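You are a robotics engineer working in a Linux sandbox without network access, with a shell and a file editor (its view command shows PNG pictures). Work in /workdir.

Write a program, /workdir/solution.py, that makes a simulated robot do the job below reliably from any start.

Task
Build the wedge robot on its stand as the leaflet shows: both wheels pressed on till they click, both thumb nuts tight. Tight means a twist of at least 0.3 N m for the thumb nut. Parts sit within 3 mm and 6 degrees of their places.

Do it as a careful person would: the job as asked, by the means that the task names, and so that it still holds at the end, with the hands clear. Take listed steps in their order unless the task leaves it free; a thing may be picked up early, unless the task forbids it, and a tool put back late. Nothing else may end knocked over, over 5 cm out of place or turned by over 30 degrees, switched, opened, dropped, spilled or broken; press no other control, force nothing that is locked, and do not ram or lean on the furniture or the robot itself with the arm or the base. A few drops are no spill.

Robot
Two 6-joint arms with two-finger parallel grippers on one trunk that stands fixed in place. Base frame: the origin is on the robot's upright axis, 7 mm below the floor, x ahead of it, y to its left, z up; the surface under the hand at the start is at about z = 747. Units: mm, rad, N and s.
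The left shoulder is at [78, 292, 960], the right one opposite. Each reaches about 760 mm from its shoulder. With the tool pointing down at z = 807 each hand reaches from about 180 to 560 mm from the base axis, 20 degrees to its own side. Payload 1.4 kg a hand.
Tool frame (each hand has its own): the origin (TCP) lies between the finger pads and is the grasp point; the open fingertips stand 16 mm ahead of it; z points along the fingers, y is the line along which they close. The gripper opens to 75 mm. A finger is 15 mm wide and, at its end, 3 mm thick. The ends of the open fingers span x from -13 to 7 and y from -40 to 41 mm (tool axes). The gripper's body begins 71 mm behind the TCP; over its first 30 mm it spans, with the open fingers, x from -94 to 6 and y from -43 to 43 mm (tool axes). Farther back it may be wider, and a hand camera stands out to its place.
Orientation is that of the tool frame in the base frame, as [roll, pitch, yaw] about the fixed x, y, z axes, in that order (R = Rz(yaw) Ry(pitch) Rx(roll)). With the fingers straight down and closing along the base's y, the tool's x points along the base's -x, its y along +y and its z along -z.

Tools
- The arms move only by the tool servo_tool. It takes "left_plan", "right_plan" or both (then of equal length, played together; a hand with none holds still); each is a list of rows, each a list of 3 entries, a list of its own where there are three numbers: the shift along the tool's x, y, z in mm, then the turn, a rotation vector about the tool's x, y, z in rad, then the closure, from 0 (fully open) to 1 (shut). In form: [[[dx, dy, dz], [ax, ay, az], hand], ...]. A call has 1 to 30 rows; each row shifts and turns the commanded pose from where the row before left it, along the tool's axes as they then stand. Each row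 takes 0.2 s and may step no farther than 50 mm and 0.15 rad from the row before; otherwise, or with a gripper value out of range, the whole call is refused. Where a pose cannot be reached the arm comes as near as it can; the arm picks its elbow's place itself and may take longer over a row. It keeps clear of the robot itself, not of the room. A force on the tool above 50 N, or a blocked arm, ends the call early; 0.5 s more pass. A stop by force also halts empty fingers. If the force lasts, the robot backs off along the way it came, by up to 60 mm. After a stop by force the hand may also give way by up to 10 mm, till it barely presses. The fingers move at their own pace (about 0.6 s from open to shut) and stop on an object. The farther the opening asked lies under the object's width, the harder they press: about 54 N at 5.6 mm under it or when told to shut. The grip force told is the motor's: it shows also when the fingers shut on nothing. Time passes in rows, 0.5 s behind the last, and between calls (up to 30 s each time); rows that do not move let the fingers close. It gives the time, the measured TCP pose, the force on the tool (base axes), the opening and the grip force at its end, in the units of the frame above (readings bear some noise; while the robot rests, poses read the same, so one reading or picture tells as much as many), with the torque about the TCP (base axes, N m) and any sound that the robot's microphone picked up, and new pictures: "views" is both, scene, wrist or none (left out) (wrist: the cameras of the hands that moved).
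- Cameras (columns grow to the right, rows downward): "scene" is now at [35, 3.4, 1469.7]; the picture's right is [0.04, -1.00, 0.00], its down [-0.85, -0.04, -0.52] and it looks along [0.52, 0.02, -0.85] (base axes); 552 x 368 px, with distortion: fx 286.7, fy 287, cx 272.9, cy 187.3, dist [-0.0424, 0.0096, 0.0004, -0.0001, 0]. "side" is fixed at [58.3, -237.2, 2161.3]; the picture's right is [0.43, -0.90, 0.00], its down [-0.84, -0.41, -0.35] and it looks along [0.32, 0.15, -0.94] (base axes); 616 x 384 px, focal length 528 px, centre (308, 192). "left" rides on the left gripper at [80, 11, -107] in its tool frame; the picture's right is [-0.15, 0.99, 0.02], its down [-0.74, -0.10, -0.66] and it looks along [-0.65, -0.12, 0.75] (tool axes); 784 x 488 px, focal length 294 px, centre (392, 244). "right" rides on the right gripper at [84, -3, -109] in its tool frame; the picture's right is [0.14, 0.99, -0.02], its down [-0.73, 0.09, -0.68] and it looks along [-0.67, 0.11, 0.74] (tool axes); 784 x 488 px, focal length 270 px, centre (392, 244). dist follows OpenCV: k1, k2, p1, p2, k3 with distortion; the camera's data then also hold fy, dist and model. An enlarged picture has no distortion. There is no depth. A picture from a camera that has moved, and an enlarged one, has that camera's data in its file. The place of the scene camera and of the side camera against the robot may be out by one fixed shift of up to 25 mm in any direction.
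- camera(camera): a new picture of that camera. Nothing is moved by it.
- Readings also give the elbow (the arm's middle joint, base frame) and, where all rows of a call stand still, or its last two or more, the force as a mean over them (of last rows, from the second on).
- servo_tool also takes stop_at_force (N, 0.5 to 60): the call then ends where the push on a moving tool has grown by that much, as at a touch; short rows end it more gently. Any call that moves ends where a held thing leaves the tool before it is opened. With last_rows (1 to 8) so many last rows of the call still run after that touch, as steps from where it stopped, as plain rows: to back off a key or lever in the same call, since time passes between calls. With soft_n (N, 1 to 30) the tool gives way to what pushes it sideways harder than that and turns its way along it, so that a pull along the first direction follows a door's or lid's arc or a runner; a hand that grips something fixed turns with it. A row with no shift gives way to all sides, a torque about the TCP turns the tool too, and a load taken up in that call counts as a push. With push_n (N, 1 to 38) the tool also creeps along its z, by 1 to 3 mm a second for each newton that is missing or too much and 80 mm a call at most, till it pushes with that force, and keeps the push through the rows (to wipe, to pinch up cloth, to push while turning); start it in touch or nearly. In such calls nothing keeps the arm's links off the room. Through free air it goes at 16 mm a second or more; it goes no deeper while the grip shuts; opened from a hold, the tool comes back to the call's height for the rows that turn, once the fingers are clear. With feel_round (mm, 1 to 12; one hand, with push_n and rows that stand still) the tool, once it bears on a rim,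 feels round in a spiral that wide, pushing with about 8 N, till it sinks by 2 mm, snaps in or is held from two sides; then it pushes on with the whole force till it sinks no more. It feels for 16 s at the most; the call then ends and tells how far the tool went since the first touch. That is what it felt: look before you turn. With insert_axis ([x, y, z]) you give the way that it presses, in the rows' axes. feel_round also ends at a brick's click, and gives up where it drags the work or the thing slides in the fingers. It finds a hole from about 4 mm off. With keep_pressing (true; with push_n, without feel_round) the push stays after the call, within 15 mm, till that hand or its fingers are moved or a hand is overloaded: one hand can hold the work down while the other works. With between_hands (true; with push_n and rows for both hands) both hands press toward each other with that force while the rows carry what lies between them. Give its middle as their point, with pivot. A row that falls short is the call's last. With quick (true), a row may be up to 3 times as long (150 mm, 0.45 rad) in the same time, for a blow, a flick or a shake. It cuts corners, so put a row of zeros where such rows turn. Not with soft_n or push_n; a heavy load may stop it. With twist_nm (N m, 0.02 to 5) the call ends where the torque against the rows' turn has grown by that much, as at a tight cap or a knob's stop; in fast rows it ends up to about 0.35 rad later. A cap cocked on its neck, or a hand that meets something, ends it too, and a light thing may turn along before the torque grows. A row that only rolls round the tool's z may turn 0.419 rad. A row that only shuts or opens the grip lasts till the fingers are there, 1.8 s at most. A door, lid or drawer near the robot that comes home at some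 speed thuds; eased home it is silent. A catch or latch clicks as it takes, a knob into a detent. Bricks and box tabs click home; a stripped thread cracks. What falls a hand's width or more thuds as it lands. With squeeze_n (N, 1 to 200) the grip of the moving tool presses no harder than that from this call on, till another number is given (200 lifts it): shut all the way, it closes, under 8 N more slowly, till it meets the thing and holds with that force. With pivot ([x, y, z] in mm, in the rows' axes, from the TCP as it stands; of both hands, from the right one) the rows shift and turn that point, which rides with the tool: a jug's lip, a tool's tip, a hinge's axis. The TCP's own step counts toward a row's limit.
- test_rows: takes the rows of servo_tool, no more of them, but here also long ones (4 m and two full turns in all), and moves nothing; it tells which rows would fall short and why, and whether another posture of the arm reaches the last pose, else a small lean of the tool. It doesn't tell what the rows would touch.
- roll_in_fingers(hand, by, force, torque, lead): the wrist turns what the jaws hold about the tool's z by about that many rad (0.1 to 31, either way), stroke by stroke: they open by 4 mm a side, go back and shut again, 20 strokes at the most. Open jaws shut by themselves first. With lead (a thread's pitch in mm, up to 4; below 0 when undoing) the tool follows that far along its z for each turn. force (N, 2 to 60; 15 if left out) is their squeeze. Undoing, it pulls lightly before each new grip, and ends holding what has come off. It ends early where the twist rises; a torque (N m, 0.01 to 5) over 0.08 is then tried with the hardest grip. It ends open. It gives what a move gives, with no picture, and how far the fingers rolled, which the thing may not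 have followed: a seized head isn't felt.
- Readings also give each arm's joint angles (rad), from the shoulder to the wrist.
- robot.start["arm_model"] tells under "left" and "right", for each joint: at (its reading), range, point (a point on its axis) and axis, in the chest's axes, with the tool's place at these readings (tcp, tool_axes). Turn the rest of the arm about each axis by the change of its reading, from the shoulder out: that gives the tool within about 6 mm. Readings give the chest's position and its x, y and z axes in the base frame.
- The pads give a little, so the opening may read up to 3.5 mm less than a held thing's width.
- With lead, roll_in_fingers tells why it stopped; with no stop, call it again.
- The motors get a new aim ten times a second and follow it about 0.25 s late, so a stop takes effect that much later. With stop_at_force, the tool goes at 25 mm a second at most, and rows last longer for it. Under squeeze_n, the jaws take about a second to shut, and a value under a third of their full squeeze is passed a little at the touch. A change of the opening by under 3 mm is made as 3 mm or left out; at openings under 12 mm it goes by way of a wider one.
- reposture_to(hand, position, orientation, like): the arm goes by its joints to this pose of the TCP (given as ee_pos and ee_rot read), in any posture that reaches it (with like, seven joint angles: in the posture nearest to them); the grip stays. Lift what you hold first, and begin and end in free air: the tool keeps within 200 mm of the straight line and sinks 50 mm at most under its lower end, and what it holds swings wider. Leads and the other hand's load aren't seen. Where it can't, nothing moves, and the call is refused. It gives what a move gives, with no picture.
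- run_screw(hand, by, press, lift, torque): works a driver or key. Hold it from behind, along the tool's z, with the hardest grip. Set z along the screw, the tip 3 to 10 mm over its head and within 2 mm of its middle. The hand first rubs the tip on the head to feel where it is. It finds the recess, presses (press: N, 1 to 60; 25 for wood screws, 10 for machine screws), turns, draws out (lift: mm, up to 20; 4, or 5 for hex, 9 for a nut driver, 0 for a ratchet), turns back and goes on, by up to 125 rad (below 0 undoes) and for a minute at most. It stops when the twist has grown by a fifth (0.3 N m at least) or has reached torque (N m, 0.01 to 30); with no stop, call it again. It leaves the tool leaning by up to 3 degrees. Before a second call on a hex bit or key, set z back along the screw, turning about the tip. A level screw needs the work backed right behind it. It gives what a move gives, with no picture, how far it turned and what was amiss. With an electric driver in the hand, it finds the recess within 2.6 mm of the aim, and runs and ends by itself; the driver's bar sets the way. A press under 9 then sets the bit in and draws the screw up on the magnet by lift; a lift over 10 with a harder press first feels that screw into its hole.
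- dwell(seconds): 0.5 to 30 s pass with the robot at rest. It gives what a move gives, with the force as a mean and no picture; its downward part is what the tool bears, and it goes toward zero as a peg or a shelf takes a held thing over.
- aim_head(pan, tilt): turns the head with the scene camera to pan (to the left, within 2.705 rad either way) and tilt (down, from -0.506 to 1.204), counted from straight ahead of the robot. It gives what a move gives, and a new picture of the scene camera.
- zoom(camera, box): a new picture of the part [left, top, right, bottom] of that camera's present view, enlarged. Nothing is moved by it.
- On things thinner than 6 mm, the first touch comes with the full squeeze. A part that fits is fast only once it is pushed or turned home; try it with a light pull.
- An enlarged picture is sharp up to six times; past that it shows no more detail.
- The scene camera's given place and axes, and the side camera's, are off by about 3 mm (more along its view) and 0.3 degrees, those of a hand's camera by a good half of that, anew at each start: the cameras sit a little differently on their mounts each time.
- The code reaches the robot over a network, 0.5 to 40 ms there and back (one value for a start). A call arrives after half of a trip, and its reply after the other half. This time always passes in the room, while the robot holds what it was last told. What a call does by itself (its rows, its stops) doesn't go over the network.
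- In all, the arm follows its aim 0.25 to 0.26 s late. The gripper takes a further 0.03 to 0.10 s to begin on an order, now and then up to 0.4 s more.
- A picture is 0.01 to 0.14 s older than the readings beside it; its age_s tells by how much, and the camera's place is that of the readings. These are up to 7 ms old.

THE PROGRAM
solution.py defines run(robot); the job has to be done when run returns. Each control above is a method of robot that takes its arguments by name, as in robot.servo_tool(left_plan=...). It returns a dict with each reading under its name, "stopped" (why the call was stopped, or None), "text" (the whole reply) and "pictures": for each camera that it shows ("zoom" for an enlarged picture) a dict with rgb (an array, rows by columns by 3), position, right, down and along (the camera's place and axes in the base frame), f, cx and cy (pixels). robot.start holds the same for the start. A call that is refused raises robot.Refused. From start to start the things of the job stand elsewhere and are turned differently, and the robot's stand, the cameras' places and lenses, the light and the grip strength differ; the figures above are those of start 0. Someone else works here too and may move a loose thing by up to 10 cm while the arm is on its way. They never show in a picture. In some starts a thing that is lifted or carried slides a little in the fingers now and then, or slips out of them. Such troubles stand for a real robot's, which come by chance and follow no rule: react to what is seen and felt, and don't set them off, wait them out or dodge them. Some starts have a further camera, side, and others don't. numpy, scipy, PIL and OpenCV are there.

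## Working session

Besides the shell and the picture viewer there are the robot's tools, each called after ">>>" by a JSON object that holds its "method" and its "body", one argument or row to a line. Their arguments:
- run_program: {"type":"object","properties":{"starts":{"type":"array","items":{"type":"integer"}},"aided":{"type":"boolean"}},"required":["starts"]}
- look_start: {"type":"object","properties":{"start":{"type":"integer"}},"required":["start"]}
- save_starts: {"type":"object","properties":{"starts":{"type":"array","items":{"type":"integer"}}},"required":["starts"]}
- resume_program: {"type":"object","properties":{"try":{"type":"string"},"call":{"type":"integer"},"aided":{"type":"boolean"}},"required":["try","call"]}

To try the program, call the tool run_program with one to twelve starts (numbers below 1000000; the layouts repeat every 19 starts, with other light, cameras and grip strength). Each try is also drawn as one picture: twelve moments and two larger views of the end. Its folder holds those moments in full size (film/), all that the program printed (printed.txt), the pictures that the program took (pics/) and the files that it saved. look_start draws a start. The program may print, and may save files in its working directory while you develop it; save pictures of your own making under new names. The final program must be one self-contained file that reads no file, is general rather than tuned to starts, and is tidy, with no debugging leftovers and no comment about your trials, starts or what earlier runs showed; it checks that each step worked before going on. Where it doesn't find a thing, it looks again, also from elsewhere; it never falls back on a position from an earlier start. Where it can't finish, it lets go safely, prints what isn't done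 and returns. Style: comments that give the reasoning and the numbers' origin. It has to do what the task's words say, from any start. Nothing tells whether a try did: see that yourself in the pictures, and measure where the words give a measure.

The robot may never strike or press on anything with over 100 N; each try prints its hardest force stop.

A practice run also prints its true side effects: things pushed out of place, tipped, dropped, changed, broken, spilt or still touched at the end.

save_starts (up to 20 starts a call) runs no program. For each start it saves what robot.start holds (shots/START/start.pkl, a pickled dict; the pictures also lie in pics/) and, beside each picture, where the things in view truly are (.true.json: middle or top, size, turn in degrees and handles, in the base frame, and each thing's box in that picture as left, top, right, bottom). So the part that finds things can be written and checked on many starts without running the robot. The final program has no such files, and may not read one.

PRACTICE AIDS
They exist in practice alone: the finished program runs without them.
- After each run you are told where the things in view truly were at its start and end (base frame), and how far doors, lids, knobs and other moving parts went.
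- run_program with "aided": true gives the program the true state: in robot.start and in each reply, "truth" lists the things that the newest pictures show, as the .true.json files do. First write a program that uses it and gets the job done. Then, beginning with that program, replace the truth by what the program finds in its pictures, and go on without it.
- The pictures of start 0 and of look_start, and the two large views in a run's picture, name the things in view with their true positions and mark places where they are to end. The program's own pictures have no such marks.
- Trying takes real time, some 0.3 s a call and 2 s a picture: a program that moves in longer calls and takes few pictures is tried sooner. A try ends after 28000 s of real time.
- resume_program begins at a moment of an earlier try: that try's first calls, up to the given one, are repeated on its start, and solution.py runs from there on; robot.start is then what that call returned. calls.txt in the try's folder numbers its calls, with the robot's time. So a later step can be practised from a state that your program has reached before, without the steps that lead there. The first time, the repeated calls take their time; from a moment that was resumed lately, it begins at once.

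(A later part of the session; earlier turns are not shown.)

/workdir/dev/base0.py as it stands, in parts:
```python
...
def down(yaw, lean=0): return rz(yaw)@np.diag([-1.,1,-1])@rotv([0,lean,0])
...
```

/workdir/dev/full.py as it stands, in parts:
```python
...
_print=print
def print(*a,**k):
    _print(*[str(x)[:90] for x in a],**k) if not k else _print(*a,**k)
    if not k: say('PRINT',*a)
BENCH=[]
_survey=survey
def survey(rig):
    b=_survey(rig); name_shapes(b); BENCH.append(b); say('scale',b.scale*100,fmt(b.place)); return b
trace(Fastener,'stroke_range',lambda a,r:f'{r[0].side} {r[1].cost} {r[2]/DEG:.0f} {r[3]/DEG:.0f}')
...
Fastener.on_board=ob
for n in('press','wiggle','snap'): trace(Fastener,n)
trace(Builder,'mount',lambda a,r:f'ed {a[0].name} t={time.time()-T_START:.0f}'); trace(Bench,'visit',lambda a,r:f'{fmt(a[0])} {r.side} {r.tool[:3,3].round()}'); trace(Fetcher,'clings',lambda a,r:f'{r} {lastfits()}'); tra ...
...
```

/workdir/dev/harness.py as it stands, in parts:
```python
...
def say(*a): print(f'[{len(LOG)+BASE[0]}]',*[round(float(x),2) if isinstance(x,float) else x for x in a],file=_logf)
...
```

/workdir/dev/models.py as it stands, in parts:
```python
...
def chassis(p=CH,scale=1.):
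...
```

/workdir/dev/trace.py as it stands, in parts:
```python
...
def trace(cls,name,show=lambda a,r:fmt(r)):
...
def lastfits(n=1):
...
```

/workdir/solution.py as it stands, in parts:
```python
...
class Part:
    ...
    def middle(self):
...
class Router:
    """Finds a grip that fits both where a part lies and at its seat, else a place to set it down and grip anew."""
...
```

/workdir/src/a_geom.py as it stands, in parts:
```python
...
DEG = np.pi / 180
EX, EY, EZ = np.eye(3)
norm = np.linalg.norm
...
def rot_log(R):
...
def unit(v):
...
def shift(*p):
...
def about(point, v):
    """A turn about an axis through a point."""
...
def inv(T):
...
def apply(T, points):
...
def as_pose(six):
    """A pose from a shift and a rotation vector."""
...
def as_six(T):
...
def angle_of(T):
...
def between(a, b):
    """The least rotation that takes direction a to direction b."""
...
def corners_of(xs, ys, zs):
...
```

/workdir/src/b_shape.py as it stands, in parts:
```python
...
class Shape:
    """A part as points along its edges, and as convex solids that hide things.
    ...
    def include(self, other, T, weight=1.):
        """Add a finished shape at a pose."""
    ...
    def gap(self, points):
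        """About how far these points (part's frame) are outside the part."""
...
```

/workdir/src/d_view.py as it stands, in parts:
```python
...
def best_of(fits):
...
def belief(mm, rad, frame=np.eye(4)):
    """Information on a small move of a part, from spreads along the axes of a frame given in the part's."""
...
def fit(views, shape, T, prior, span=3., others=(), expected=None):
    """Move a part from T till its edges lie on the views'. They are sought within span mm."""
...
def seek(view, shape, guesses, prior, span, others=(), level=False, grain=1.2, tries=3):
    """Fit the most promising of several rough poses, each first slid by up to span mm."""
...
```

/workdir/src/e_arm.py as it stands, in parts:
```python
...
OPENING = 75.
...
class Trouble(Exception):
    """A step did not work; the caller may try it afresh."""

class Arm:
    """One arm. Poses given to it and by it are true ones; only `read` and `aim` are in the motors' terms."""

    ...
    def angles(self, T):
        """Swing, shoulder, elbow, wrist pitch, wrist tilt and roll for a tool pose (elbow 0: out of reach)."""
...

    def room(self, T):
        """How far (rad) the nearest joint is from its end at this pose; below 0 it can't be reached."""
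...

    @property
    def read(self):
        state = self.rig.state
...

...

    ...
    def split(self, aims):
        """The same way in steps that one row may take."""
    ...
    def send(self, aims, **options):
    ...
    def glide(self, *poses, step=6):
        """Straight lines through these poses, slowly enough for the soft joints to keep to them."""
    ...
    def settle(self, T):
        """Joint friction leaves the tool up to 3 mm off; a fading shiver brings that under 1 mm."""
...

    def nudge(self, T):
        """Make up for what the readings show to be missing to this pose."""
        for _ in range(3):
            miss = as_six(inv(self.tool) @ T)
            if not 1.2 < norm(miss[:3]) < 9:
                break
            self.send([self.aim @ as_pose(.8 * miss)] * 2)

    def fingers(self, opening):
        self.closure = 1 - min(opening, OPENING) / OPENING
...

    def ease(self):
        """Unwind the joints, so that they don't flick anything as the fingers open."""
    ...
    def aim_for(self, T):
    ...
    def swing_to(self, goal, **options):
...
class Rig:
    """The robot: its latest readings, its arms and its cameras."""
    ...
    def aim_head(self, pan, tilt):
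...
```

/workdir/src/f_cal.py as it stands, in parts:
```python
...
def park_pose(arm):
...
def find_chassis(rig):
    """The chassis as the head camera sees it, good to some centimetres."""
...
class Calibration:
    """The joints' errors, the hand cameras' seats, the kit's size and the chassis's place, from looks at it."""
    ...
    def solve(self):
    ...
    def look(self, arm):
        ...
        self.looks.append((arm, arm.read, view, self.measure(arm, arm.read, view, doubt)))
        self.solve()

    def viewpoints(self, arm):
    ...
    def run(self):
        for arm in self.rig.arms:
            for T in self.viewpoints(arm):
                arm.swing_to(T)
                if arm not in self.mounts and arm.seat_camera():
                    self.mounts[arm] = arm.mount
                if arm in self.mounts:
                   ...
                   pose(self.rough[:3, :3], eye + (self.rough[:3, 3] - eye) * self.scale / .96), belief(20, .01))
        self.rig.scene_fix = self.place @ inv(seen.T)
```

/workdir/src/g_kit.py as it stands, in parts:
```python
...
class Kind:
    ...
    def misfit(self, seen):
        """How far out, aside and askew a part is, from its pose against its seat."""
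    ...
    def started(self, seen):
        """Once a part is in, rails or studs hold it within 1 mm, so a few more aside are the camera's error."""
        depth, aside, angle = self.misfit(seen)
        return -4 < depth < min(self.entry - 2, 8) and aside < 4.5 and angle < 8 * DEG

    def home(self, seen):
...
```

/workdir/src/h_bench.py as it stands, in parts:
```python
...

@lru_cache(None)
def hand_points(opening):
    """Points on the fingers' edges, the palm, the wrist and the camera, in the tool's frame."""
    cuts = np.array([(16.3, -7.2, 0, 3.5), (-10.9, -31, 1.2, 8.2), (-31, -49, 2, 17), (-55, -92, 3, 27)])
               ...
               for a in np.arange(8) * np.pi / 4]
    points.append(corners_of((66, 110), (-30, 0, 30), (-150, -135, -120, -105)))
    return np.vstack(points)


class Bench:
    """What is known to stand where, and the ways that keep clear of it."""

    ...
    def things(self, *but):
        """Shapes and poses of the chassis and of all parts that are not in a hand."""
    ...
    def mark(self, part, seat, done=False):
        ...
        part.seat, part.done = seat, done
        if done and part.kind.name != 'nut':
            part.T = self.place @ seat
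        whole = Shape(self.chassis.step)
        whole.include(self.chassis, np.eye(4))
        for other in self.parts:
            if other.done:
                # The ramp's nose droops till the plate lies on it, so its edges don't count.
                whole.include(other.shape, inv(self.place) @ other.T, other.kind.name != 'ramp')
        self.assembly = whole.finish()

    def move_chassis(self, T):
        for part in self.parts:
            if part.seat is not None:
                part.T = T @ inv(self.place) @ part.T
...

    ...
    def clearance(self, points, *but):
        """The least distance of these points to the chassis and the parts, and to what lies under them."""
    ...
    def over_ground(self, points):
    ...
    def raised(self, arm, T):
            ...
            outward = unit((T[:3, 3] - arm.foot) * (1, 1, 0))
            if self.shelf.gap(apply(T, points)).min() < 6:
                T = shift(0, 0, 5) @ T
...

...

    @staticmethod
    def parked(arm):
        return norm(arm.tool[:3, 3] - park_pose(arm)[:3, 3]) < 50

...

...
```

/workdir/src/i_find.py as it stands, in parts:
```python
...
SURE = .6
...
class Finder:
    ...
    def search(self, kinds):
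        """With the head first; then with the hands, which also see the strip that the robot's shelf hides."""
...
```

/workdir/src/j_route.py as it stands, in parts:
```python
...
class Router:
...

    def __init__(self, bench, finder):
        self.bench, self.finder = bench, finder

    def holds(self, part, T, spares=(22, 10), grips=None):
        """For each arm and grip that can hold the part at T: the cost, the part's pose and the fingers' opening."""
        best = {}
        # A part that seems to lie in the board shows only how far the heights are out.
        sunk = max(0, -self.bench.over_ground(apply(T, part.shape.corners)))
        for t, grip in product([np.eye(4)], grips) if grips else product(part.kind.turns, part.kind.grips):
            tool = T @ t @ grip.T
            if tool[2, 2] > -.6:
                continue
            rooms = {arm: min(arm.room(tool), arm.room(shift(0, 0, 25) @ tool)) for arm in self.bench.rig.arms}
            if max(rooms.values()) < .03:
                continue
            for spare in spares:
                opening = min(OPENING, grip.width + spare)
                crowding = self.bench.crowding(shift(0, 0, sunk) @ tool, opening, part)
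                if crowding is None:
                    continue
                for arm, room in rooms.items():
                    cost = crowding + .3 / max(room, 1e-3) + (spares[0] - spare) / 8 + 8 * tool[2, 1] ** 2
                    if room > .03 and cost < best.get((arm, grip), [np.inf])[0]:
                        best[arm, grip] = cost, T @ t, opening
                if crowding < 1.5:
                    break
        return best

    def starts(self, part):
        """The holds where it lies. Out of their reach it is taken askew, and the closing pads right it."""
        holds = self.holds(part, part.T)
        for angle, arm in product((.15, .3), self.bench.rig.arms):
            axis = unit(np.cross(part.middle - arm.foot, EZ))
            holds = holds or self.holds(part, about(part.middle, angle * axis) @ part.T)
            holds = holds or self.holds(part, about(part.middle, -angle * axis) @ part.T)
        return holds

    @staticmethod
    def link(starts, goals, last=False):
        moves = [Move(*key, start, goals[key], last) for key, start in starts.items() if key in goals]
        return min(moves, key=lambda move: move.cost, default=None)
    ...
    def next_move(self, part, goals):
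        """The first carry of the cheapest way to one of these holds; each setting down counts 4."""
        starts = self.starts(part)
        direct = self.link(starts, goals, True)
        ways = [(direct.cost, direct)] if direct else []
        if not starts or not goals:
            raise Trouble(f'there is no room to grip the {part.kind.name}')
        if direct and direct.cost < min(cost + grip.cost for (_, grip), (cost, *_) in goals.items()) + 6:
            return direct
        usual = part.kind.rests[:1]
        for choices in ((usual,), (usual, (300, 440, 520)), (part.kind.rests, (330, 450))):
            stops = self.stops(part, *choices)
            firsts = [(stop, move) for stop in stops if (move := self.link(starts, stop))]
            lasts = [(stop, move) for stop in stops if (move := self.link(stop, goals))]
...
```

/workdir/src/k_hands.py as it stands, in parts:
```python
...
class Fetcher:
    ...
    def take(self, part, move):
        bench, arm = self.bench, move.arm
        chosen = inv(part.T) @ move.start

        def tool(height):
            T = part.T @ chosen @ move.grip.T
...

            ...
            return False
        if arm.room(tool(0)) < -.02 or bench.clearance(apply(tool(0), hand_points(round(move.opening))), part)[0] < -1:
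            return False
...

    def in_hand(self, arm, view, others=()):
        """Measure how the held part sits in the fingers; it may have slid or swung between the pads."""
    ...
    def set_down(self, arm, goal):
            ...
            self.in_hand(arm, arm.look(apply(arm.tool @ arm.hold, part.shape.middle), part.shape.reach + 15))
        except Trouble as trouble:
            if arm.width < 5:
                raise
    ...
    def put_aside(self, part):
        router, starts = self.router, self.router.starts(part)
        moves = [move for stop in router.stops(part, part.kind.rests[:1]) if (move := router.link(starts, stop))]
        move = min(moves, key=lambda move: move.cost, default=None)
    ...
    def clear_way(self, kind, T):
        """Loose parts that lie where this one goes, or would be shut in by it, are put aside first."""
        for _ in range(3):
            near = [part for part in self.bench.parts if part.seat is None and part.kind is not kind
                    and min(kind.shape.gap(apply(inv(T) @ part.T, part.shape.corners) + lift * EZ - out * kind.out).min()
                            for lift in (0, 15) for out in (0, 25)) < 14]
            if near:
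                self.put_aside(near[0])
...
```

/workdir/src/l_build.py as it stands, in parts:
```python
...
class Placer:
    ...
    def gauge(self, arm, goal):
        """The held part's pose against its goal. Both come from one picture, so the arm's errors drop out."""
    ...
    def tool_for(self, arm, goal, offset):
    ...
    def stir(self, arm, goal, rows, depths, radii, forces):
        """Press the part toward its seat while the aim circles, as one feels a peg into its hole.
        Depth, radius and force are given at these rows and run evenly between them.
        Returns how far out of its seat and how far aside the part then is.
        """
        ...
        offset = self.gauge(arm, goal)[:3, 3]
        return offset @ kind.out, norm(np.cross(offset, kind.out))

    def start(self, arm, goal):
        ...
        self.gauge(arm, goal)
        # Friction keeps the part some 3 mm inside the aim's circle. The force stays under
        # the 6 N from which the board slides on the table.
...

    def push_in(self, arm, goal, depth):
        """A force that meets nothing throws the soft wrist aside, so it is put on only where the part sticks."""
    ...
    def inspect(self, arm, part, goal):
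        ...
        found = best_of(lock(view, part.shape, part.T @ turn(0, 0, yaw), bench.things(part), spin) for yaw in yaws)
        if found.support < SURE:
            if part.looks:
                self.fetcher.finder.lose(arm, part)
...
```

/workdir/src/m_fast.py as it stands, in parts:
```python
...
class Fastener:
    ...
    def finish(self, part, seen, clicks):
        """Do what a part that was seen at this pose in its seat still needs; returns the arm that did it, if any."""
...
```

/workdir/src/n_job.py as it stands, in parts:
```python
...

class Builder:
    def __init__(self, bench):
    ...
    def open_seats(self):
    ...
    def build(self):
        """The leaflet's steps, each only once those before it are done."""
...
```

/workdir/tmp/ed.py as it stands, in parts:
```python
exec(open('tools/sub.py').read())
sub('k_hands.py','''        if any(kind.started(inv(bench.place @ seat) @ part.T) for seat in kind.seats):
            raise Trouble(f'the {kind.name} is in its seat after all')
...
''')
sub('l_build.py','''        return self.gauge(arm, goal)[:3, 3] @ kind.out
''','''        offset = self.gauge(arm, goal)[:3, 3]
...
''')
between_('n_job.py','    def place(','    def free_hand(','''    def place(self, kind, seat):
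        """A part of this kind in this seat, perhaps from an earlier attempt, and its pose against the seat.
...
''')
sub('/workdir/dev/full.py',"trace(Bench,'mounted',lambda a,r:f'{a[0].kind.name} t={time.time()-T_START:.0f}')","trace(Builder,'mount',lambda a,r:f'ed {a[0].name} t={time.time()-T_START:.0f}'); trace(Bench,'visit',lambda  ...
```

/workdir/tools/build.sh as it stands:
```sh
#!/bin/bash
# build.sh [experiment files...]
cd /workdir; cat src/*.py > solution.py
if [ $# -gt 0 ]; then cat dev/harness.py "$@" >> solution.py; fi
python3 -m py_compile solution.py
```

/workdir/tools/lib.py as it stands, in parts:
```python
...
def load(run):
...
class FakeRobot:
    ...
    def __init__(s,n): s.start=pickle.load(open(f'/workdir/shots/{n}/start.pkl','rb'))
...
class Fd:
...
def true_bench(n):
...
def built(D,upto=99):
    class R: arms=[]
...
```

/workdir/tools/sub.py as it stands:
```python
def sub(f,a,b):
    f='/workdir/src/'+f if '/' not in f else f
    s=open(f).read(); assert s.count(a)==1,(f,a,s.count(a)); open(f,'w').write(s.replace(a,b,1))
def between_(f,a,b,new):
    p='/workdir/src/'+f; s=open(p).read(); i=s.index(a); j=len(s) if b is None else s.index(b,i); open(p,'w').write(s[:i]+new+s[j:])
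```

```bash
cd /workdir && cat > tmp/e1.py <<'EOF'
exec(open('tools/sub.py').read())
# hand points move to the arm's section
s=open('src/h_bench.py').read(); i=s.index('@lru_cache(None)\ndef hand_points'); j=s.index('class Bench:')
hp=s[i:j]; open('src/h_bench.py','w').write(s[:i]+s[j:])
hp=hp.replace("corners_of((66, 110), (-30, 0, 30)","corners_of((25, 45, 66, 88, 110), (-30, 0, 30)").replace("the wrist and the camera,","the wrist, the camera and its bracket,")
sub('e_arm.py','class Arm:',hp+'class Arm:')
between_('e_arm.py','    def room(self, T):','    @property\n    def read','''    def off_shelf(self, T):
        """The hand's gap to the plate that carries the arms. The robot keeps 8 mm off it, by its own readings."""
        if T[0, 3] > 360:
            return np.inf
        x, y, z = apply(self.aim_for(T), hand_points(OPENING)).T
        return np.max([x - 168, np.abs(y) - 408, z - 901], axis=0).min()

    def room(self, T):
        """How far the nearest joint is from its end (rad), or the hand from the shelf (dm); below 0 is out of reach."""
        q = self.angles(T)
        both = np.array([q, q - self.errors[:6]])
        # A nearly straight elbow can't be steered, so 0.3 rad counts as its end.
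        room = min((both - self.limits[:, 0]).min(), (self.limits[:, 1] - both).min(), both[:, 2].min() - .3) - .03
        return min(room, self.off_shelf(T) / 100) if room > -.03 else room

''')
between_('e_arm.py','    def nudge(self, T):','    def fingers','''    def nudge(self, T):
        """Make up for what the readings show to be missing to this pose, by 24 mm at the most."""
        for _ in range(4):
            miss = as_six(inv(self.tool) @ T)
            if norm(miss[:3]) < 1.2:
                break
            self.send([self.aim @ as_pose(min(.8, 6 / norm(miss[:3])) * miss)] * 2)

''')
sub('h_bench.py',"if self.shelf.gap(apply(T, points)).min() < 6:","if min(self.shelf.gap(apply(T, points)).min(), arm.off_shelf(T)) < 6:")
between_('h_bench.py',"        if done and part.kind.name != 'nut':","    def move_chassis",'''        whole = Shape(self.chassis.step)
        whole.include(self.chassis, np.eye(4))
        for other in self.parts:
            if other.done and other.kind.name != 'nut':
                other.T = self.place @ other.seat
            if other.done:
                # The ramp's nose droops till the plate lies on it, so its edges don't count.
                whole.include(other.shape, inv(self.place) @ other.T, other.kind.name != 'ramp')
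        self.assembly = whole.finish()

''')
# router
between_('j_route.py','    def __init__(self, bench, finder):','    @staticmethod\n    def link','''    def __init__(self, bench, finder):
        self.bench, self.finder = bench, finder
        self.failed = []

    def dislike(self, arm, tool, room):
        """The cost of a tool's pose: near a joint's end, closing aslant, or much like one that has failed."""
        failures = sum(other is arm and angle_of(inv(T) @ tool) < .35 and norm((T - tool)[:3, 3]) < 30
                       for other, T in self.failed)
        return .3 / room + 8 * tool[2, 1] ** 2 + 2.5 * failures

    def holds(self, part, T, spares=(22, 10), grips=None):
        """For each arm and grip that can hold the part at T: the cost, the part's pose and the fingers' opening."""
        bench, best = self.bench, {}
        # A part that seems to lie in the board shows only how far the heights are out.
        sunk = max(0, -bench.over_ground(apply(T, part.shape.corners)))
        for t, grip in product([np.eye(4)], grips) if grips else product(part.kind.turns, part.kind.grips):
            tool = T @ t @ grip.T
            if tool[2, 2] > -.6:
                continue
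            rooms = {arm: room for arm in bench.rig.arms
                     if (room := min(arm.room(tool), arm.room(shift(0, 0, 25) @ tool))) > .03}
            for spare in spares if rooms else ():
                opening = min(OPENING, grip.width + spare)
                crowding = bench.crowding(shift(0, 0, sunk) @ tool, opening, part)
                if crowding is None:
                    continue
                for arm, room in rooms.items():
                    cost = crowding + (spares[0] - spare) / 8 + self.dislike(arm, tool, room)
                    if cost < best.get((arm, grip), [np.inf])[0]:
                        best[arm, grip] = cost, T @ t, opening
                if crowding < 1.5:
                    break
        return best

    def starts(self, part):
        """The holds where it lies. Failing those it is taken askew or higher up, and the closing pads right it."""
        up = max(np.vstack([part.T[:3, :3].T, -part.T[:3, :3].T]), key=lambda axis: axis[2])
        leans = [share * rot_log(between(up, EZ)) for share in (0, .5, 1)]
        leans += [leans[2] + angle * unit(np.cross(part.middle - arm.foot, EZ))
                  for angle in (.15, -.15, .3, -.3) for arm in self.bench.rig.arms]
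        for lift, lean in product((0, 5), leans + [angle * EZ for angle in (.3, -.3)]):
            if holds := self.holds(part, shift(0, 0, lift) @ about(part.middle, lean) @ part.T, (22, 10, 5)):
                return holds
        return {}

''')
between_('j_route.py',"        direct = self.link(starts, goals, True)","        if direct and",'''        if not starts or not goals:
            part.faced = False
            raise Trouble(f'there is no room to grip the {part.kind.name}')
        direct = self.link(starts, goals, True)
        if not self.bench.lies_flat(part):
            direct = None
        ways = [(direct.cost, direct)] if direct else []
''')
EOF
python3 tmp/e1.py; grep -n "def wheel_shape" -A22 src/c_parts.py; grep -n "def ramp_shape" -A22 src/c_parts.py; grep -n "def motor_shape" -A16 src/c_parts.py; cat tools/lib.py | head -30
```

```text
49:def wheel_shape(scale):
50-    """The bore opens toward -x; the dished face looks along +x."""
51-    s = Shape(1.5)
52-    s.cylinder(24, -8, 8, ALONG_X, radius=3.4, tone=DARK, weight=.5)
53-    for end in (-1, 1):
54-        s.loop(16.27, 8 * end, ALONG_X, end, MARK, tone=YELLOW, weight=2)
55-    s.loop(4.3, -8, ALONG_X, -1, MARK, weight=.5)
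56-    return s.finish(scale)
57-
58-
59-def nut_shape(scale):
60-    s = Shape(1.25)
61-    upright = np.eye(4)
62-    lobes = 13.9 + np.cos(np.arange(72) * np.pi / 6)
63-    s.loop(lobes, 15, upright, 1, CORNER, tone=BLUE)
64-    s.loop(lobes, 4.8, upright, -1, CORNER, tone=BLUE)
65-    s.loop(9, 0, upright, -1, CORNER, weight=.5)
66-    s.loop(4.95, 15.35, upright, 1, MARK, tone=YELLOW, weight=2)
67-    s.loop(3.3, 15.35, upright, 1, MARK, tone=DARK)
68-    s.drum(12.8, 4.8, 15, slack=.4)
69-    s.drum(9, 0, 4.8)
70-    pair = [(d * x, e * y, z) for d in (1, -1) for e in (1, -1) for z in (4.8, 15)
71-            for x, y in ((14.8, 1.2), (13.3, 3.5), (11, 5.8))]
97:def ramp_shape(scale):
98-    """The origin is the top of the middle hole."""
99-    s = Shape(2.)
100-    s.prism([(-62, -31), (-12.3, -31), (-12, 0), (-62, -30.2)], -70, 70, ALONG_X)
101-    s.box((-70, 70), (-12, 10.5), (-11.9, 0))
102-    s.prism([(-51.7, -23.9), (-13.2, -.7), (-13.2, -.5), (-51.7, -.5)], -6.75, 6.75, ALONG_X, tone=RED, weight=1.5)
103-    for x in (-48, 0, 48):
104-        s.loop(3.4, 0, shift(x, 0, 0), 1, MARK, tone=DARK, weight=2.5)
105-    return s.finish(scale)
106-
107-
108-@lru_cache(None)
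109-def finger_shape(opening):
110-    """The fingers' outline as the hand's camera sees it, in the tool's frame."""
111-    s = Shape(1.5)
112-    style = dict(radius=1.5, tone=DARK)
113-    for d in (1, -1):
114-        tip, knee, root, heel, back, flat_a, flat_b, end_a, end_b = np.array(
115-            [(6.56, 3.46, 15.3), (6.56, 8.15, -10.9), (6.56, 17.4, -33), (-7.16, 0, 16.3), (-45.3, 1.9, -27),
116-             (-6.16, 0, 16.3), (5.56, 0, 16.3), (6.56, .9, 16.3), (6.56, 2.56, 16.3)]
117-        ) * (1, d, 1) + d * opening / 2 * EY
118-        thin, thick, slope = unit((0, 5 * d, 1)), unit((0, 2.3 * d, 1)), unit((-44, 0, 40))
119-        s.line(tip, knee, EX, thin, thin, CORNER, **style)
35:def motor_shape(scale):
36-    """x runs out along the shaft from the gearbox's face."""
37-    s = Shape(1.5)
38-    s.box((-19.9, 0), (-10.95, 10.95), (-10.95, 10.95), radius=1.)
39-    s.cylinder(11, -42.3, -19.9, ALONG_X, ends=())
40-    s.cylinder(10.6, -45.6, -42.3, ALONG_X, ends=(-1,), radius=.6, tone=DARK)
41-    spokes = np.array([rotv(k * np.pi / 20 * EX) @ EY for k in range(40)])
42-    for x, tone in ((-42.3, DARK), (-19.9, BLUE)):
43-        s.add(11 * spokes + x * EX, np.cross(EX, spokes), spokes, spokes, EX, MARK, tone=tone, weight=.7)
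44-    s.cylinder(4.5, 0, 6, ALONG_X, ends=(1,), weight=.6)
45-    s.cylinder(3, 6, 17.9, ALONG_X, ends=(1,), radius=.6)
46-    return s.finish(scale)
47-
48-
49-def wheel_shape(scale):
50-    """The bore opens toward -x; the dished face looks along +x."""
51-    s = Shape(1.5)
import sys,glob,os,pickle,time,json
sys.path.insert(0,'/workdir/tools')
from logv import sheet,ortho
for _f in sorted(glob.glob('/workdir/src/*.py')): exec(compile(open(_f).read(),_f,'exec'))
np.set_printoptions(precision=2,suppress=True,linewidth=170)
def draw(view,items,others=(),up=1,cover=True):
    im=view.rgb.copy()
    if cover:
        cs,_=cv2.findContours(view.covered,cv2.RETR_LIST,cv2.CHAIN_APPROX_NONE); cv2.drawContours(im,cs,-1,(255,0,255),1)
    im=cv2.resize(im,None,fx=up,fy=up,interpolation=cv2.INTER_CUBIC)
    for k,(shape,T) in enumerate(items):
        e=Edges(view,shape,T,list(others)+[x for j,x in enumerate(items) if j!=k])
        if len(e.at)==0: continue
        pl,st=e.search(3); hit=(np.abs(pl)<3*np.hypot(.3,.08*e.zoom)[:,None]).any(1)
        for p,h in zip(e.pixel,hit):
            cv2.circle(im,tuple(np.round(((p+.5)*up-.5)*16).astype(int)),18,(0,255,0) if h else (0,100,255),-1,cv2.LINE_AA,4)
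    return im
def six(T):
    s=as_six(T); s[3:]/=DEG; return s
def readpose(state,side): return pose(Rotation.from_euler('xyz',state[side+'_ee_rot']).as_matrix(),state[side+'_ee_pos'])
def bundle(build,P,free,items,span=1.,iters=3,sig=2.):
    """items: list of [view,T,scale]; refines P and T in place."""
    P0=dict(P)
    for it in range(iters):
        n=len(free); H=np.eye(n)/sig**2; g=np.array([(P0[k]-P[k]) for k in free])/sig**2
        cache={}; sup=[]
        for item in items:
            view,T,s=item[:3]; oth=item[3] if len(item)>3 else ()
            if s not in cache:
                var=[]
```

```bash
cd /workdir && cat > tmp/e2.py <<'EOF'
exec(open('tools/sub.py').read())
between_('j_route.py','    def starts(self, part):','    @staticmethod\n    def link','''    def odd_holds(self, part):
        """Where no grip fits a part as it lies, it is taken askew or higher up; the closing pads mostly right it."""
        up = max(np.vstack([part.T[:3, :3].T, -part.T[:3, :3].T]), key=lambda axis: axis[2])
        leans = [share * rot_log(between(up, EZ)) for share in (0, .5, 1)]
        leans += [leans[2] + angle * unit(np.cross(part.middle - arm.foot, EZ))
                  for angle in (.15, -.15, .3, -.3) for arm in self.bench.rig.arms]
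        for lift, lean in product((0, 5), leans + [angle * EZ for angle in (.3, -.3)]):
            if holds := self.holds(part, shift(0, 0, lift) @ about(part.middle, lean) @ part.T, (22, 10, 5)):
                return holds
        return {}

''')
between_('j_route.py',"        starts = self.starts(part)\n","        ways = [(direct.cost",'''        starts = self.holds(part, part.T)
        direct = self.link(starts, goals, True)
        starts = starts or self.odd_holds(part)
        if not starts or not goals:
            part.faced = False
            raise Trouble(f'there is no room to grip the {part.kind.name}')
''')
sub('k_hands.py',"router, starts = self.router, self.router.starts(part)\n","router = self.router\n        starts = router.holds(part, part.T) or router.odd_holds(part)\n")
between_('k_hands.py',"        if arm.room(tool(0)) < -.02 or","    def in_hand",'''        self.router.failed.append((arm, tool(0)))
        if arm.room(tool(0)) < -.02 or bench.clearance(apply(tool(0), hand_points(round(move.opening))), part)[0] < -1:
            return False
        arm.glide(tool(28), tool(0), step=7)
        arm.nudge(tool(0))
        hold = inv(arm.tool) @ part.T
        span = np.ptp(apply(hold, part.shape.corners)[:, 1])
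        arrived = norm((arm.tool - tool(0))[:3, 3]) < 8
        if arrived:
            arm.fingers(0)
        # The pads give by about a millimetre.
        square = abs(arm.width + 1 - move.grip.width) < 4.5
        if not arrived or not (square or (not move.last and move.grip.width < arm.width < span + 3)):
            arm.ease()
            arm.fingers(move.opening)
            arm.glide(tool(28))
            return False
        self.router.failed.pop()
        # Closing has centred the part between the pads.
        arm.hold = shift(0, -(hold @ chosen @ move.grip.T)[1, 3], 0) @ hold @ (chosen if square else alike)
        arm.held, arm.source, part.looks = part, part.T @ chosen if move.last else move.goal, []
        arm.glide(tool(20))
        return True

''')
sub('k_hands.py',"        chosen = inv(part.T) @ move.start\n","        chosen = inv(part.T) @ move.start\n        alike = min(part.kind.turns, key=lambda t: angle_of(inv(t) @ chosen))\n")
# placer
sub('l_build.py',"        Returns how far out of its seat and how far aside the part then is.","        Returns how far out of its seat the part then is, and its offset aside in the chassis's frame.")
sub('l_build.py',"""        return offset @ kind.out, norm(np.cross(offset, kind.out))
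""",'''        depth = offset @ kind.out
        return depth, goal[:3, :3] @ (offset - depth * kind.out)

    def play(self, arm):
        """How far the tip of the held wheel's shaft is off: a motor that is loose in its pocket tips on its rear end."""
        bench = self.bench
        motor = min((p for p in bench.parts if p.kind.name == 'motor'), key=lambda p: norm(p.middle - arm.tool[:3, 3]))
        rear, tip = bench.scale * np.array([(-45, 0, -11), (17.9, 0, 0)])
        view, prior = arm.look(motor.middle, 65), belief(1, (.02, .08, .03), shift(*rear))
        others = bench.things(motor) + [(arm.held.shape, arm.tool @ arm.hold)]
        found = best_of(fit([view], motor.shape, motor.T @ about(rear, -angle * EY), prior, 2, others)
                        for angle in (0, .08, .16))
        return (apply(inv(bench.place) @ found.T, tip) - apply(motor.seat, tip)) * (found.support > SURE)
''')
between_('l_build.py',"        # Friction keeps the part some 3 mm","    def push_in",'''        # A wheel that comes too low would lift the shaft, so it is aimed a millimetre high and circles less.
        wheel = kind.name == 'wheel'
        lead, widest, hardest = (EZ, 4.5, 2.5) if wheel else (np.zeros(3), 9, 3.5)
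        # Friction keeps the part some 3 mm inside the aim's circle. The force stays under
        # the 6 N from which the board slides on the table.
        for wide, force in np.minimum(((3.5, 1.5), (6, 2.5), (4.5, 2.5), (7.5, 3), (6, 3), (9, 3.5)), (widest, hardest)):
            seated = self.tool_for(arm, goal, np.zeros(3))
            if arm.room(seated) < -.03 or min(bench.clearance(apply(seated, hand_points(round(arm.width))))) < -1:
                raise Trouble(f'the {kind.name} sits badly in the fingers')
            arm.settle(self.tool_for(arm, goal, way[0]))
            self.gauge(arm, goal)
            aimed = shift(*(lead + (self.play(arm) if wheel else 0))) @ goal
            if way[1:]:
                arm.glide(*(self.tool_for(arm, aimed, offset) for offset in way), step=3)
            depth, aside = self.stir(arm, aimed, (3, 14, 20, 34, 50, 60),
                                     (np.dot(way[-1], kind.out),) + tuple(kind.entry - d for d in (0, 2, 3, 4, 5)),
                                     (0, 2.5, 2.5, wide, 2, 0), (0, 0, force / 2, force / 2, force, force))
            if depth < kind.entry - 2.5 and norm(aside + lead) < 5:
                return depth
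            # Where it came to rest shows how the arm errs; the wider it circled, the less surely.
            lead = (lead - (aside + lead) * 2.5 / wide).clip(-5, 5)
            arm.glide(*(self.tool_for(arm, goal, offset) for offset in way[::-1]))
        raise Trouble(f'the {kind.name} does not find its seat')

''')
sub('l_build.py',"""        if found.support < SURE:
            if part.looks:""","""        if found.support < .8:
            tilted = seek(view, part.shape, [part.T], belief(4, .1), 9, bench.things(part), grain=.9)
            found = tilted if tilted.merit > found.merit + .08 else found
        if found.support < SURE:
            if part.looks:""")
sub('g_kit.py',"aside < 4.5 and angle < 8 * DEG","aside < 4.5 and angle < steepest * DEG")
sub('g_kit.py',"""        depth, aside, angle = self.misfit(seen)
        return -4""","""        depth, aside, angle = self.misfit(seen)
        steepest = 14 if self.name == 'motor' else 8
        return -4""")
# survey with retries
sub('f_cal.py',"self.rig.scene_fix = self.place @ inv(seen.T)","self.rig.scene_fix = self.place @ inv(seen.T) @ self.rig.scene_fix")
sub('f_cal.py',"""        self.solve()
        view = self.rig.look(self.rough""","""        for arm in self.rig.arms:
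            if sum(other is arm and found.support > .5 for other, *_, found in self.looks) < 4:
                raise Trouble(f'the {arm.side} hand sees too little of the chassis')
        self.solve()
        view = self.rig.look(self.rough""")
between_('n_job.py',"def survey(rig):",None,'''def survey(rig, pan):
    for arm in rig.arms:
        arm.swing_to(park_pose(arm))
    rig.aim_head(pan, 1.05)
    calibration = Calibration(rig, find_chassis(rig))
    calibration.run()
    return Bench(rig, calibration.scale, calibration.place)


def run(robot):
    rig = Rig(robot)
    for pan in (0, .2, -.2):
        try:
            builder = Builder(survey(rig, pan))
            break
        except FAULTS as fault:
            print(fault)
    else:
        print('Not done: nothing is built.')
        return
    builder.build()
    left = [kind.name for kind, _ in builder.open_seats()]
    print(f"Not done: {', '.join(left)}." if left else 'The wedge robot is built.')
''')
s=open('src/n_job.py').read().replace("except Trouble as trouble:\n                    print(trouble)","except FAULTS as fault:\n                    print(fault)").replace("except Trouble as trouble:\n                print(trouble)","except FAULTS as fault:\n                print(fault)")
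s=s.replace("class Builder:","# A picture that shows nothing of what was expected can also make a fit break down.\nFAULTS = Trouble, ValueError, IndexError, RuntimeError, cv2.error\n\n\nclass Builder:")
open('src/n_job.py','w').write(s)
sub('dev/full.py',"def survey(rig):\n    b=_survey(rig);","def survey(rig,pan):\n    b=_survey(rig,pan);")
sub('dev/full.py',"    if not k: say('PRINT',*a)\n","    if not k: say('PRINT',*a)\n    if not k and isinstance(a[0],Exception) and not isinstance(a[0],Trouble): say(traceback.format_exc()[-900:]); _print('EXC')\n")
sub('dev/full.py',"for n in('press',","trace(Placer,'play',lambda a,r:f'{r.round(1)} {lastfits()}'); trace(Router,'odd_holds',lambda a,r:len(r))\nfor n in('press',")
EOF
python3 tmp/e2.py && tools/build.sh dev/trace.py dev/full.py && awk 'length>120{print FILENAME": "FNR}' src/*.py
cat > tmp/t1.py <<'EOF'
exec(open('/workdir/tools/lib.py').read())
class Fd:
    def bare_round(s,p): return 200
for run,name in (('028_start10','receiver'),('028_start1','receiver')):
    D=pickle.load(open(f'runs/{run}/log.pkl','rb'))
    n=int(run.split('start')[1])
    print(D.keys())
    rig=Rig(FakeRobot(n))
    if D.get('arms'):
        for a,d in zip(rig.arms,D['arms']): a.__dict__.update(d)
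EOF
python3 tmp/t1.py; tools/log.sh 028_start10 330 420 200 | head -40
```

```text
src/k_hands.py: 137
src/l_build.py: 96
src/l_build.py: 120
dict_keys(['log', 'views', 'place', 'scale'])
dict_keys(['log', 'views', 'place', 'scale'])
```

```bash
cd /workdir && cat > tmp/e3.py <<'EOF'
exec(open('tools/sub.py').read())
between_('k_hands.py',"        for _ in range(3):\n            near =","            if near:",'''        def gap(part):
            points = apply(inv(T) @ part.T, part.shape.corners)
            return min(kind.shape.gap(points + up * EZ - out * kind.out).min() for up in (0, 15) for out in (0, 25))

        for _ in range(3):
            near = [part for part in self.bench.parts if part.seat is None and part.kind is not kind and gap(part) < 14]
''')
sub('l_build.py',"How far the tip of the held wheel's shaft is off: a motor that is loose in its pocket tips on its rear end.","How far the tip of the held wheel's shaft is off: a motor loose in its pocket tips on its rear end.")
sub('l_build.py',"""        for wide, force in np.minimum(((3.5, 1.5), (6, 2.5), (4.5, 2.5), (7.5, 3), (6, 3), (9, 3.5)), (widest, hardest)):""","""        for wide, force in np.minimum(((3.5, 1.5), (6, 2.5), (4.5, 2.5), (7.5, 3), (6, 3), (9, 3.5)), most):""")
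sub('l_build.py',"lead, widest, hardest = (EZ, 4.5, 2.5) if wheel else (np.zeros(3), 9, 3.5)","lead, most = (EZ, (4.5, 2.5)) if wheel else (np.zeros(3), np.inf)")
EOF
python3 tmp/e3.py; awk 'length>120{print FILENAME": "FNR}' src/*.py
cat > tmp/t1.py <<'EOF'
exec(open('/workdir/tools/lib.py').read())
import re
out=pickle.load(open(glob.glob('runs/029*/t.pkl')[0],'rb')); rig=Rig(FakeRobot(1)); arm=rig.arms[1]
g=[]
for w,Ts,text in out:
    if 'body' not in text: continue
    m=re.search(r'[Rr]ows? (\d+)',text)
    k=int(m.group(1))-9
    if 0<=k<len(Ts): g.append(arm.off_shelf(Ts[k]))
print(out[3][2][:200]); print(np.percentile(g,[0,10,50,80,90,95,100]),len(g))
EOF
python3 tmp/t1.py; nproc; (for a in "0 1 2 3 4" "5 6 7 8 9" "10 11 12 13 14" "15 16 17 18"; do python3 tmp/route_test.py $a > tmp/rt_${a%% *}.txt 2>&1 & done; wait); cat tmp/rt_*.txt | cut -c1-250
```

```text
right hand would fall short: row 22, 23, 27, 29 (row 22: the arm would meet the robot's body; short by 3.0 mm and 0.0 rad; no clear posture reaches the last pose from here)
[-37.73 -33.13 -19.46  -9.24  -3.94   0.65  13.38] 71
2
0 9s mo:l4 mo:r7 wh:r6 wh:r1r3 re:r2 ba:l4 ra:l2 pl:r4 nu:r3 nu:r4
1 21s mo:l5 mo:r2r2 wh:l1r3 wh:r6 re:r16 ba:l3 ra:l7 pl:r2 nu:r3 nu:l6
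2 5s mo:l3 mo:r2 wh:r4 wh:r3 re:r2 ba:l2 ra:l2 pl:r2 nu:r2 nu:r6
3 8s mo:l3 mo:r2 wh:r7 wh:r6 re:r2 ba:l3 ra:r5 pl:r2 nu:r14r2 nu:r3
4 5s mo:l3 mo:r2 wh:l5 wh:r5 re:r3 ba:l2 ra:l3 pl:r2 nu:l2 nu:r4
10 16s mo:l3l2 mo:r3 wh:l2l4 wh:l7 re:l6l2 ba:l2 ra:l4 pl:r2 nu:l4 nu:r5
11 7s mo:l3r7 mo:r3 wh:r7 wh:r3 re:r2 ba:r2 ra:l5l2 pl:r3 nu:r3 nu:l7
12 20s mo:l3 mo:r3 wh:r5r5 wh:l4 re:r10 ba:l3 ra:l4 pl:r2 nu:r3 nu:r4
13 9s mo:l2l2 mo:r5 wh:l5 wh:r9 re:l3 ba:l2 ra:l3 pl:r5 nu:l2 nu:r5
14 10s mo:l3 mo:r12l7 wh:r3r3 wh:r4 re:r3 ba:l4 ra:l2 pl:r13 nu:r3 nu:r5
15 21s mo:r6 mo:r2 wh:l9 wh:r4r7 re:r3 ba:l13l2 ra:l5 pl:r5 nu:l5 nu:r9r3
16 20s mo:l4 mo:r2r2 wh:r9 wh:r3 re:l3 ba:r9 ra:l6 pl:r2 nu:r16r2 nu:r3
17 16s mo:r5 mo:r2 wh:r3 wh:r5 re:r3 ba:l5r2 ra:l4 pl:r2 nu:FAIL(take 0 put 34 at [233. -78. 762.] chassis-rel [ -21. -123.  -12.] chassis [ 354. -110.  774.   -0.   -0.  -95.]) nu:r6
18 12s mo:l2 mo:r5 wh:l5 wh:r7 re:r3 ba:l2 ra:l6 pl:r2 nu:FAIL(take 0 put 34 at [298.  14. 765.] chassis-rel [ -20. -101.  -12.] chassis [397. -13. 777.  -0.  -0. -94.]) nu:r3
5 15s mo:r6 mo:r5 wh:l5 wh:l4l3 re:r7 ba:l3 ra:l2l4 pl:r2 nu:r3 nu:r3
6 10s mo:l7 mo:r3r4 wh:r8 wh:r2r4 re:r4 ba:l2 ra:l4 pl:r4 nu:r3 nu:r5
7 23s mo:l2 mo:r2 wh:r5 wh:r4r7 re:l3 ba:r7 ra:l4 pl:r2 nu:FAIL(take 0 put 34 at [233. -54. 763.] chassis-rel [  30. -121.  -11.] chassis [357. -39. 774.  -0.  -0. -97.]) nu:r7
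8 7s mo:r5 mo:r2 wh:r4 wh:r7 re:l2 ba:r9 ra:l9 pl:r3 nu:r4 nu:r12r3
9 9s mo:l2 mo:r5 wh:l1r7 wh:r4 re:l3 ba:l3 ra:l2 pl:r4 nu:r2r3 nu:l4
```

```bash
cd /workdir && cat > tmp/t2.py <<'EOF'
exec(open('/workdir/tools/lib.py').read())
class Fd:
    def bare_round(s,p): return 200
for n in (7,17,18):
    b=true_bench(n); R=Router(b,Fd())
    for p in b.parts:
        if p.kind.name=='nut':
            h=R.holds(p,p.T); print(n,p.middle.round(),len(h),min([v[0]+k[1].cost for k,v in h.items()],default=None))
EOF
python3 tmp/t2.py; tools/build.sh dev/trace.py dev/full.py; wc -l solution.py
```

```text
7 [ 211. -307.  763.] 3 4.278510877339137
7 [233. -54. 763.] 7 8.745924084059524
17 [233. -78. 762.] 1 8.931849582339922
17 [ 240. -232.  762.] 10 4.003966338694592
18 [ 297. -122.  765.] 27 1.9219984985115781
18 [298.  14. 765.] 30 3.3685183273727684
2497 solution.py
```

>>> {"method": "run_program", "body": {
  "starts": [1,10,16,17],
  "aided": true
}}

```text
start 1: the program ran to its end; ended at 1785 s after 865 calls; force stops 0; side effects: none; picture: runs/030_start1/film.png
truly, at the start (base frame, mm): gear motor middle [414.0, 37.0, 755.0], turned -166.0 degrees; gear motor middle [355.0, -273.0, 755.0], turned -8.0 degrees; battery pack middle [431.0, 104.0, 755.0], turned 137.0 degrees; radio receiver middle [181.0, -423.0, 754.0], turned -110.0 degrees; front ramp middle [528.0, 55.0, 760.0], turned 83.0 degrees; top plate middle [421.0, -405.0, 755.0], turned 20.0 degrees; robot wheel middle [341.0, 56.0, 767.0], turned 92.0 degrees; robot wheel middle [258.0, -281.0, 767.0], turned 49.0 degrees; thumb nut middle [267.0, -387.0, 752.0], turned 150.0 degrees; thumb nut middle [384.0, 243.0, 752.0], turned 62.0 degrees; robot chassis middle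 [401.0, -124.0, 784.0], turned -105.0 degrees; wedge work board middle [392.0, -121.0, 753.0], turned -105.0 degrees; wedge robot leaflet middle [687.0, -307.0, 869.0], turned -115.0 degrees
truly, at the end (base frame, mm): gear motor middle [443.0, -81.0, 778.0], turned -2.0 degrees; gear motor middle [418.0, -177.0, 778.0], turned 164.0 degrees; battery pack middle [390.0, -98.0, 778.0], turned 76.0 degrees; radio receiver middle [376.0, -154.0, 776.0], turned -104.0 degrees; front ramp middle [319.0, -100.0, 775.0], turned -105.0 degrees; top plate middle [400.0, -121.0, 800.0], turned 76.0 degrees; robot wheel middle [450.0, -56.0, 778.0], turned -15.0 degrees; robot wheel middle [412.0, -202.0, 778.0], turned -15.0 degrees; thumb nut middle [343.0, -107.0, 801.0], turned -29.0 degrees; thumb nut middle [457.0, -136.0, 801.0], turned 140.0 degrees
the wheel does not find its seat
The wedge robot is built.

start 10: the program ran to its end; ended at 1678 s after 820 calls; force stops 0; side effects: none; picture: runs/030_start10/film.png
truly, at the start (base frame, mm): gear motor middle [417.0, 190.0, 769.0], turned -13.0 degrees; gear motor middle [399.0, -130.0, 769.0], turned -63.0 degrees; battery pack middle [309.0, 161.0, 768.0], turned -47.0 degrees; radio receiver middle [234.0, 51.0, 764.0], turned 171.0 degrees; front ramp middle [512.0, 286.0, 774.0], turned 68.0 degrees; top plate middle [445.0, -301.0, 768.0], turned 66.0 degrees; robot wheel middle [327.0, 212.0, 781.0], turned -81.0 degrees; robot wheel middle [297.0, -160.0, 781.0], turned 120.0 degrees; thumb nut middle [244.0, -357.0, 757.0], turned -160.0 degrees; thumb nut middle [289.0, -32.0, 765.0], turned -118.0 degrees; robot chassis middle [413.0, 28.0, 798.0], turned -94.0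 degrees; wedge work board middle [403.0, 28.0, 767.0], turned -94.0 degrees
truly, at the end (base frame, mm): gear motor middle [449.0, 76.0, 792.0], turned 0.0 degrees; gear motor middle [441.0, -27.0, 792.0], turned 178.0 degrees; battery pack middle [398.0, 50.0, 792.0], turned -94.0 degrees; radio receiver middle [393.0, -11.0, 791.0], turned -95.0 degrees; front ramp middle [325.0, 33.0, 789.0], turned -94.0 degrees; top plate middle [412.0, 26.0, 815.0], turned 86.0 degrees; robot wheel middle [451.0, 103.0, 792.0], turned -4.0 degrees; robot wheel middle [439.0, -54.0, 792.0], turned -4.0 degrees; thumb nut middle [473.0, 22.0, 816.0], turned -148.0 degrees; thumb nut middle [350.0, 32.0, 816.0], turned 54.0 degrees
the wheel does not find its seat
the left arm was stopped: stopped in row 5 (left hand): the held thing left the tool; the 
The wedge robot is built.

start 16: the program ran to its end; ended at 1532 s after 751 calls; force stops 0; side effects: none; picture: runs/030_start16/film.png
truly, at the start (base frame, mm): gear motor middle [338.0, 80.0, 763.0], turned -117.0 degrees; gear motor middle [369.0, -224.0, 763.0], turned 7.0 degrees; battery pack middle [233.0, -10.0, 762.0], turned 136.0 degrees; radio receiver middle [379.0, 266.0, 761.0], turned -102.0 degrees; front ramp middle [430.0, 138.0, 768.0], turned -151.0 degrees; top plate middle [471.0, -329.0, 762.0], turned -99.0 degrees; robot wheel middle [274.0, 119.0, 775.0], turned -86.0 degrees; robot wheel middle [292.0, -272.0, 775.0], turned -177.0 degrees; thumb nut middle [226.0, -85.0, 760.0], turned -100.0 degrees; thumb nut middle [254.0, -408.0, 760.0], turned 55.0 degrees; robot chassis middle [382.0, -73.0, 792.0], turned -87.0 degrees; wedge work board middle [372.0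, -74.0, 761.0], turned -87.0 degrees
truly, at the end (base frame, mm): gear motor middle [411.0, -19.0, 786.0], turned 9.0 degrees; gear motor middle [418.0, -120.0, 786.0], turned -157.0 degrees; battery pack middle [365.0, -51.0, 786.0], turned -87.0 degrees; radio receiver middle [369.0, -111.0, 785.0], turned 94.0 degrees; front ramp middle [296.0, -76.0, 783.0], turned -87.0 degrees; top plate middle [382.0, -71.0, 809.0], turned -87.0 degrees; robot wheel middle [410.0, 8.0, 786.0], turned -176.0 degrees; robot wheel middle [419.0, -147.0, 786.0], turned 3.0 degrees; thumb nut middle [321.0, -75.0, 810.0], turned 141.0 degrees; thumb nut middle [442.0, -68.0, 810.0], turned -76.0 degrees
The wedge robot is built.

start 17: the program ran to its end; ended at 1491 s after 725 calls; force stops 0; side effects: none; picture: runs/030_start17/film.png
truly, at the start (base frame, mm): gear motor middle [358.0, 17.0, 765.0], turned -12.0 degrees; gear motor middle [342.0, -251.0, 765.0], turned -154.0 degrees; battery pack middle [223.0, 199.0, 765.0], turned 28.0 degrees; radio receiver middle [372.0, 106.0, 764.0], turned 55.0 degrees; front ramp middle [407.0, 189.0, 770.0], turned 1.0 degrees; top plate middle [402.0, -412.0, 765.0], turned -56.0 degrees; robot wheel middle [274.0, 84.0, 777.0], turned 174.0 degrees; robot wheel middle [239.0, -304.0, 777.0], turned 180.0 degrees; thumb nut middle [233.0, -78.0, 762.0], turned 89.0 degrees; thumb nut middle [240.0, -232.0, 762.0], turned -163.0 degrees; robot chassis middle [354.0, -110.0, 794.0], turned -95.0 degrees; wedge work board middle [345.0, -109.0, 764.0], turned -95.0 degrees; wedge robot leaflet middle [664.0, -158.0, 879.0], turned -90.0 degrees
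truly, at the end (base frame, mm): gear motor middle [390.0, -63.0, 788.0], turned -5.0 degrees; gear motor middle [382.0, -160.0, 788.0], turned -179.0 degrees; battery pack middle [341.0, -87.0, 787.0], turned 85.0 degrees; radio receiver middle [336.0, -144.0, 786.0], turned 85.0 degrees; front ramp middle [272.0, -101.0, 785.0], turned -95.0 degrees; top plate middle [354.0, -108.0, 810.0], turned 85.0 degrees; robot wheel middle [393.0, -37.0, 788.0], turned -5.0 degrees; robot wheel middle [379.0, -186.0, 788.0], turned 175.0 degrees; thumb nut middle [413.0, -114.0, 811.0], turned 21.0 degrees; thumb nut middle [296.0, -103.0, 811.0], turned 132.0 degrees
The wedge robot is built.
```

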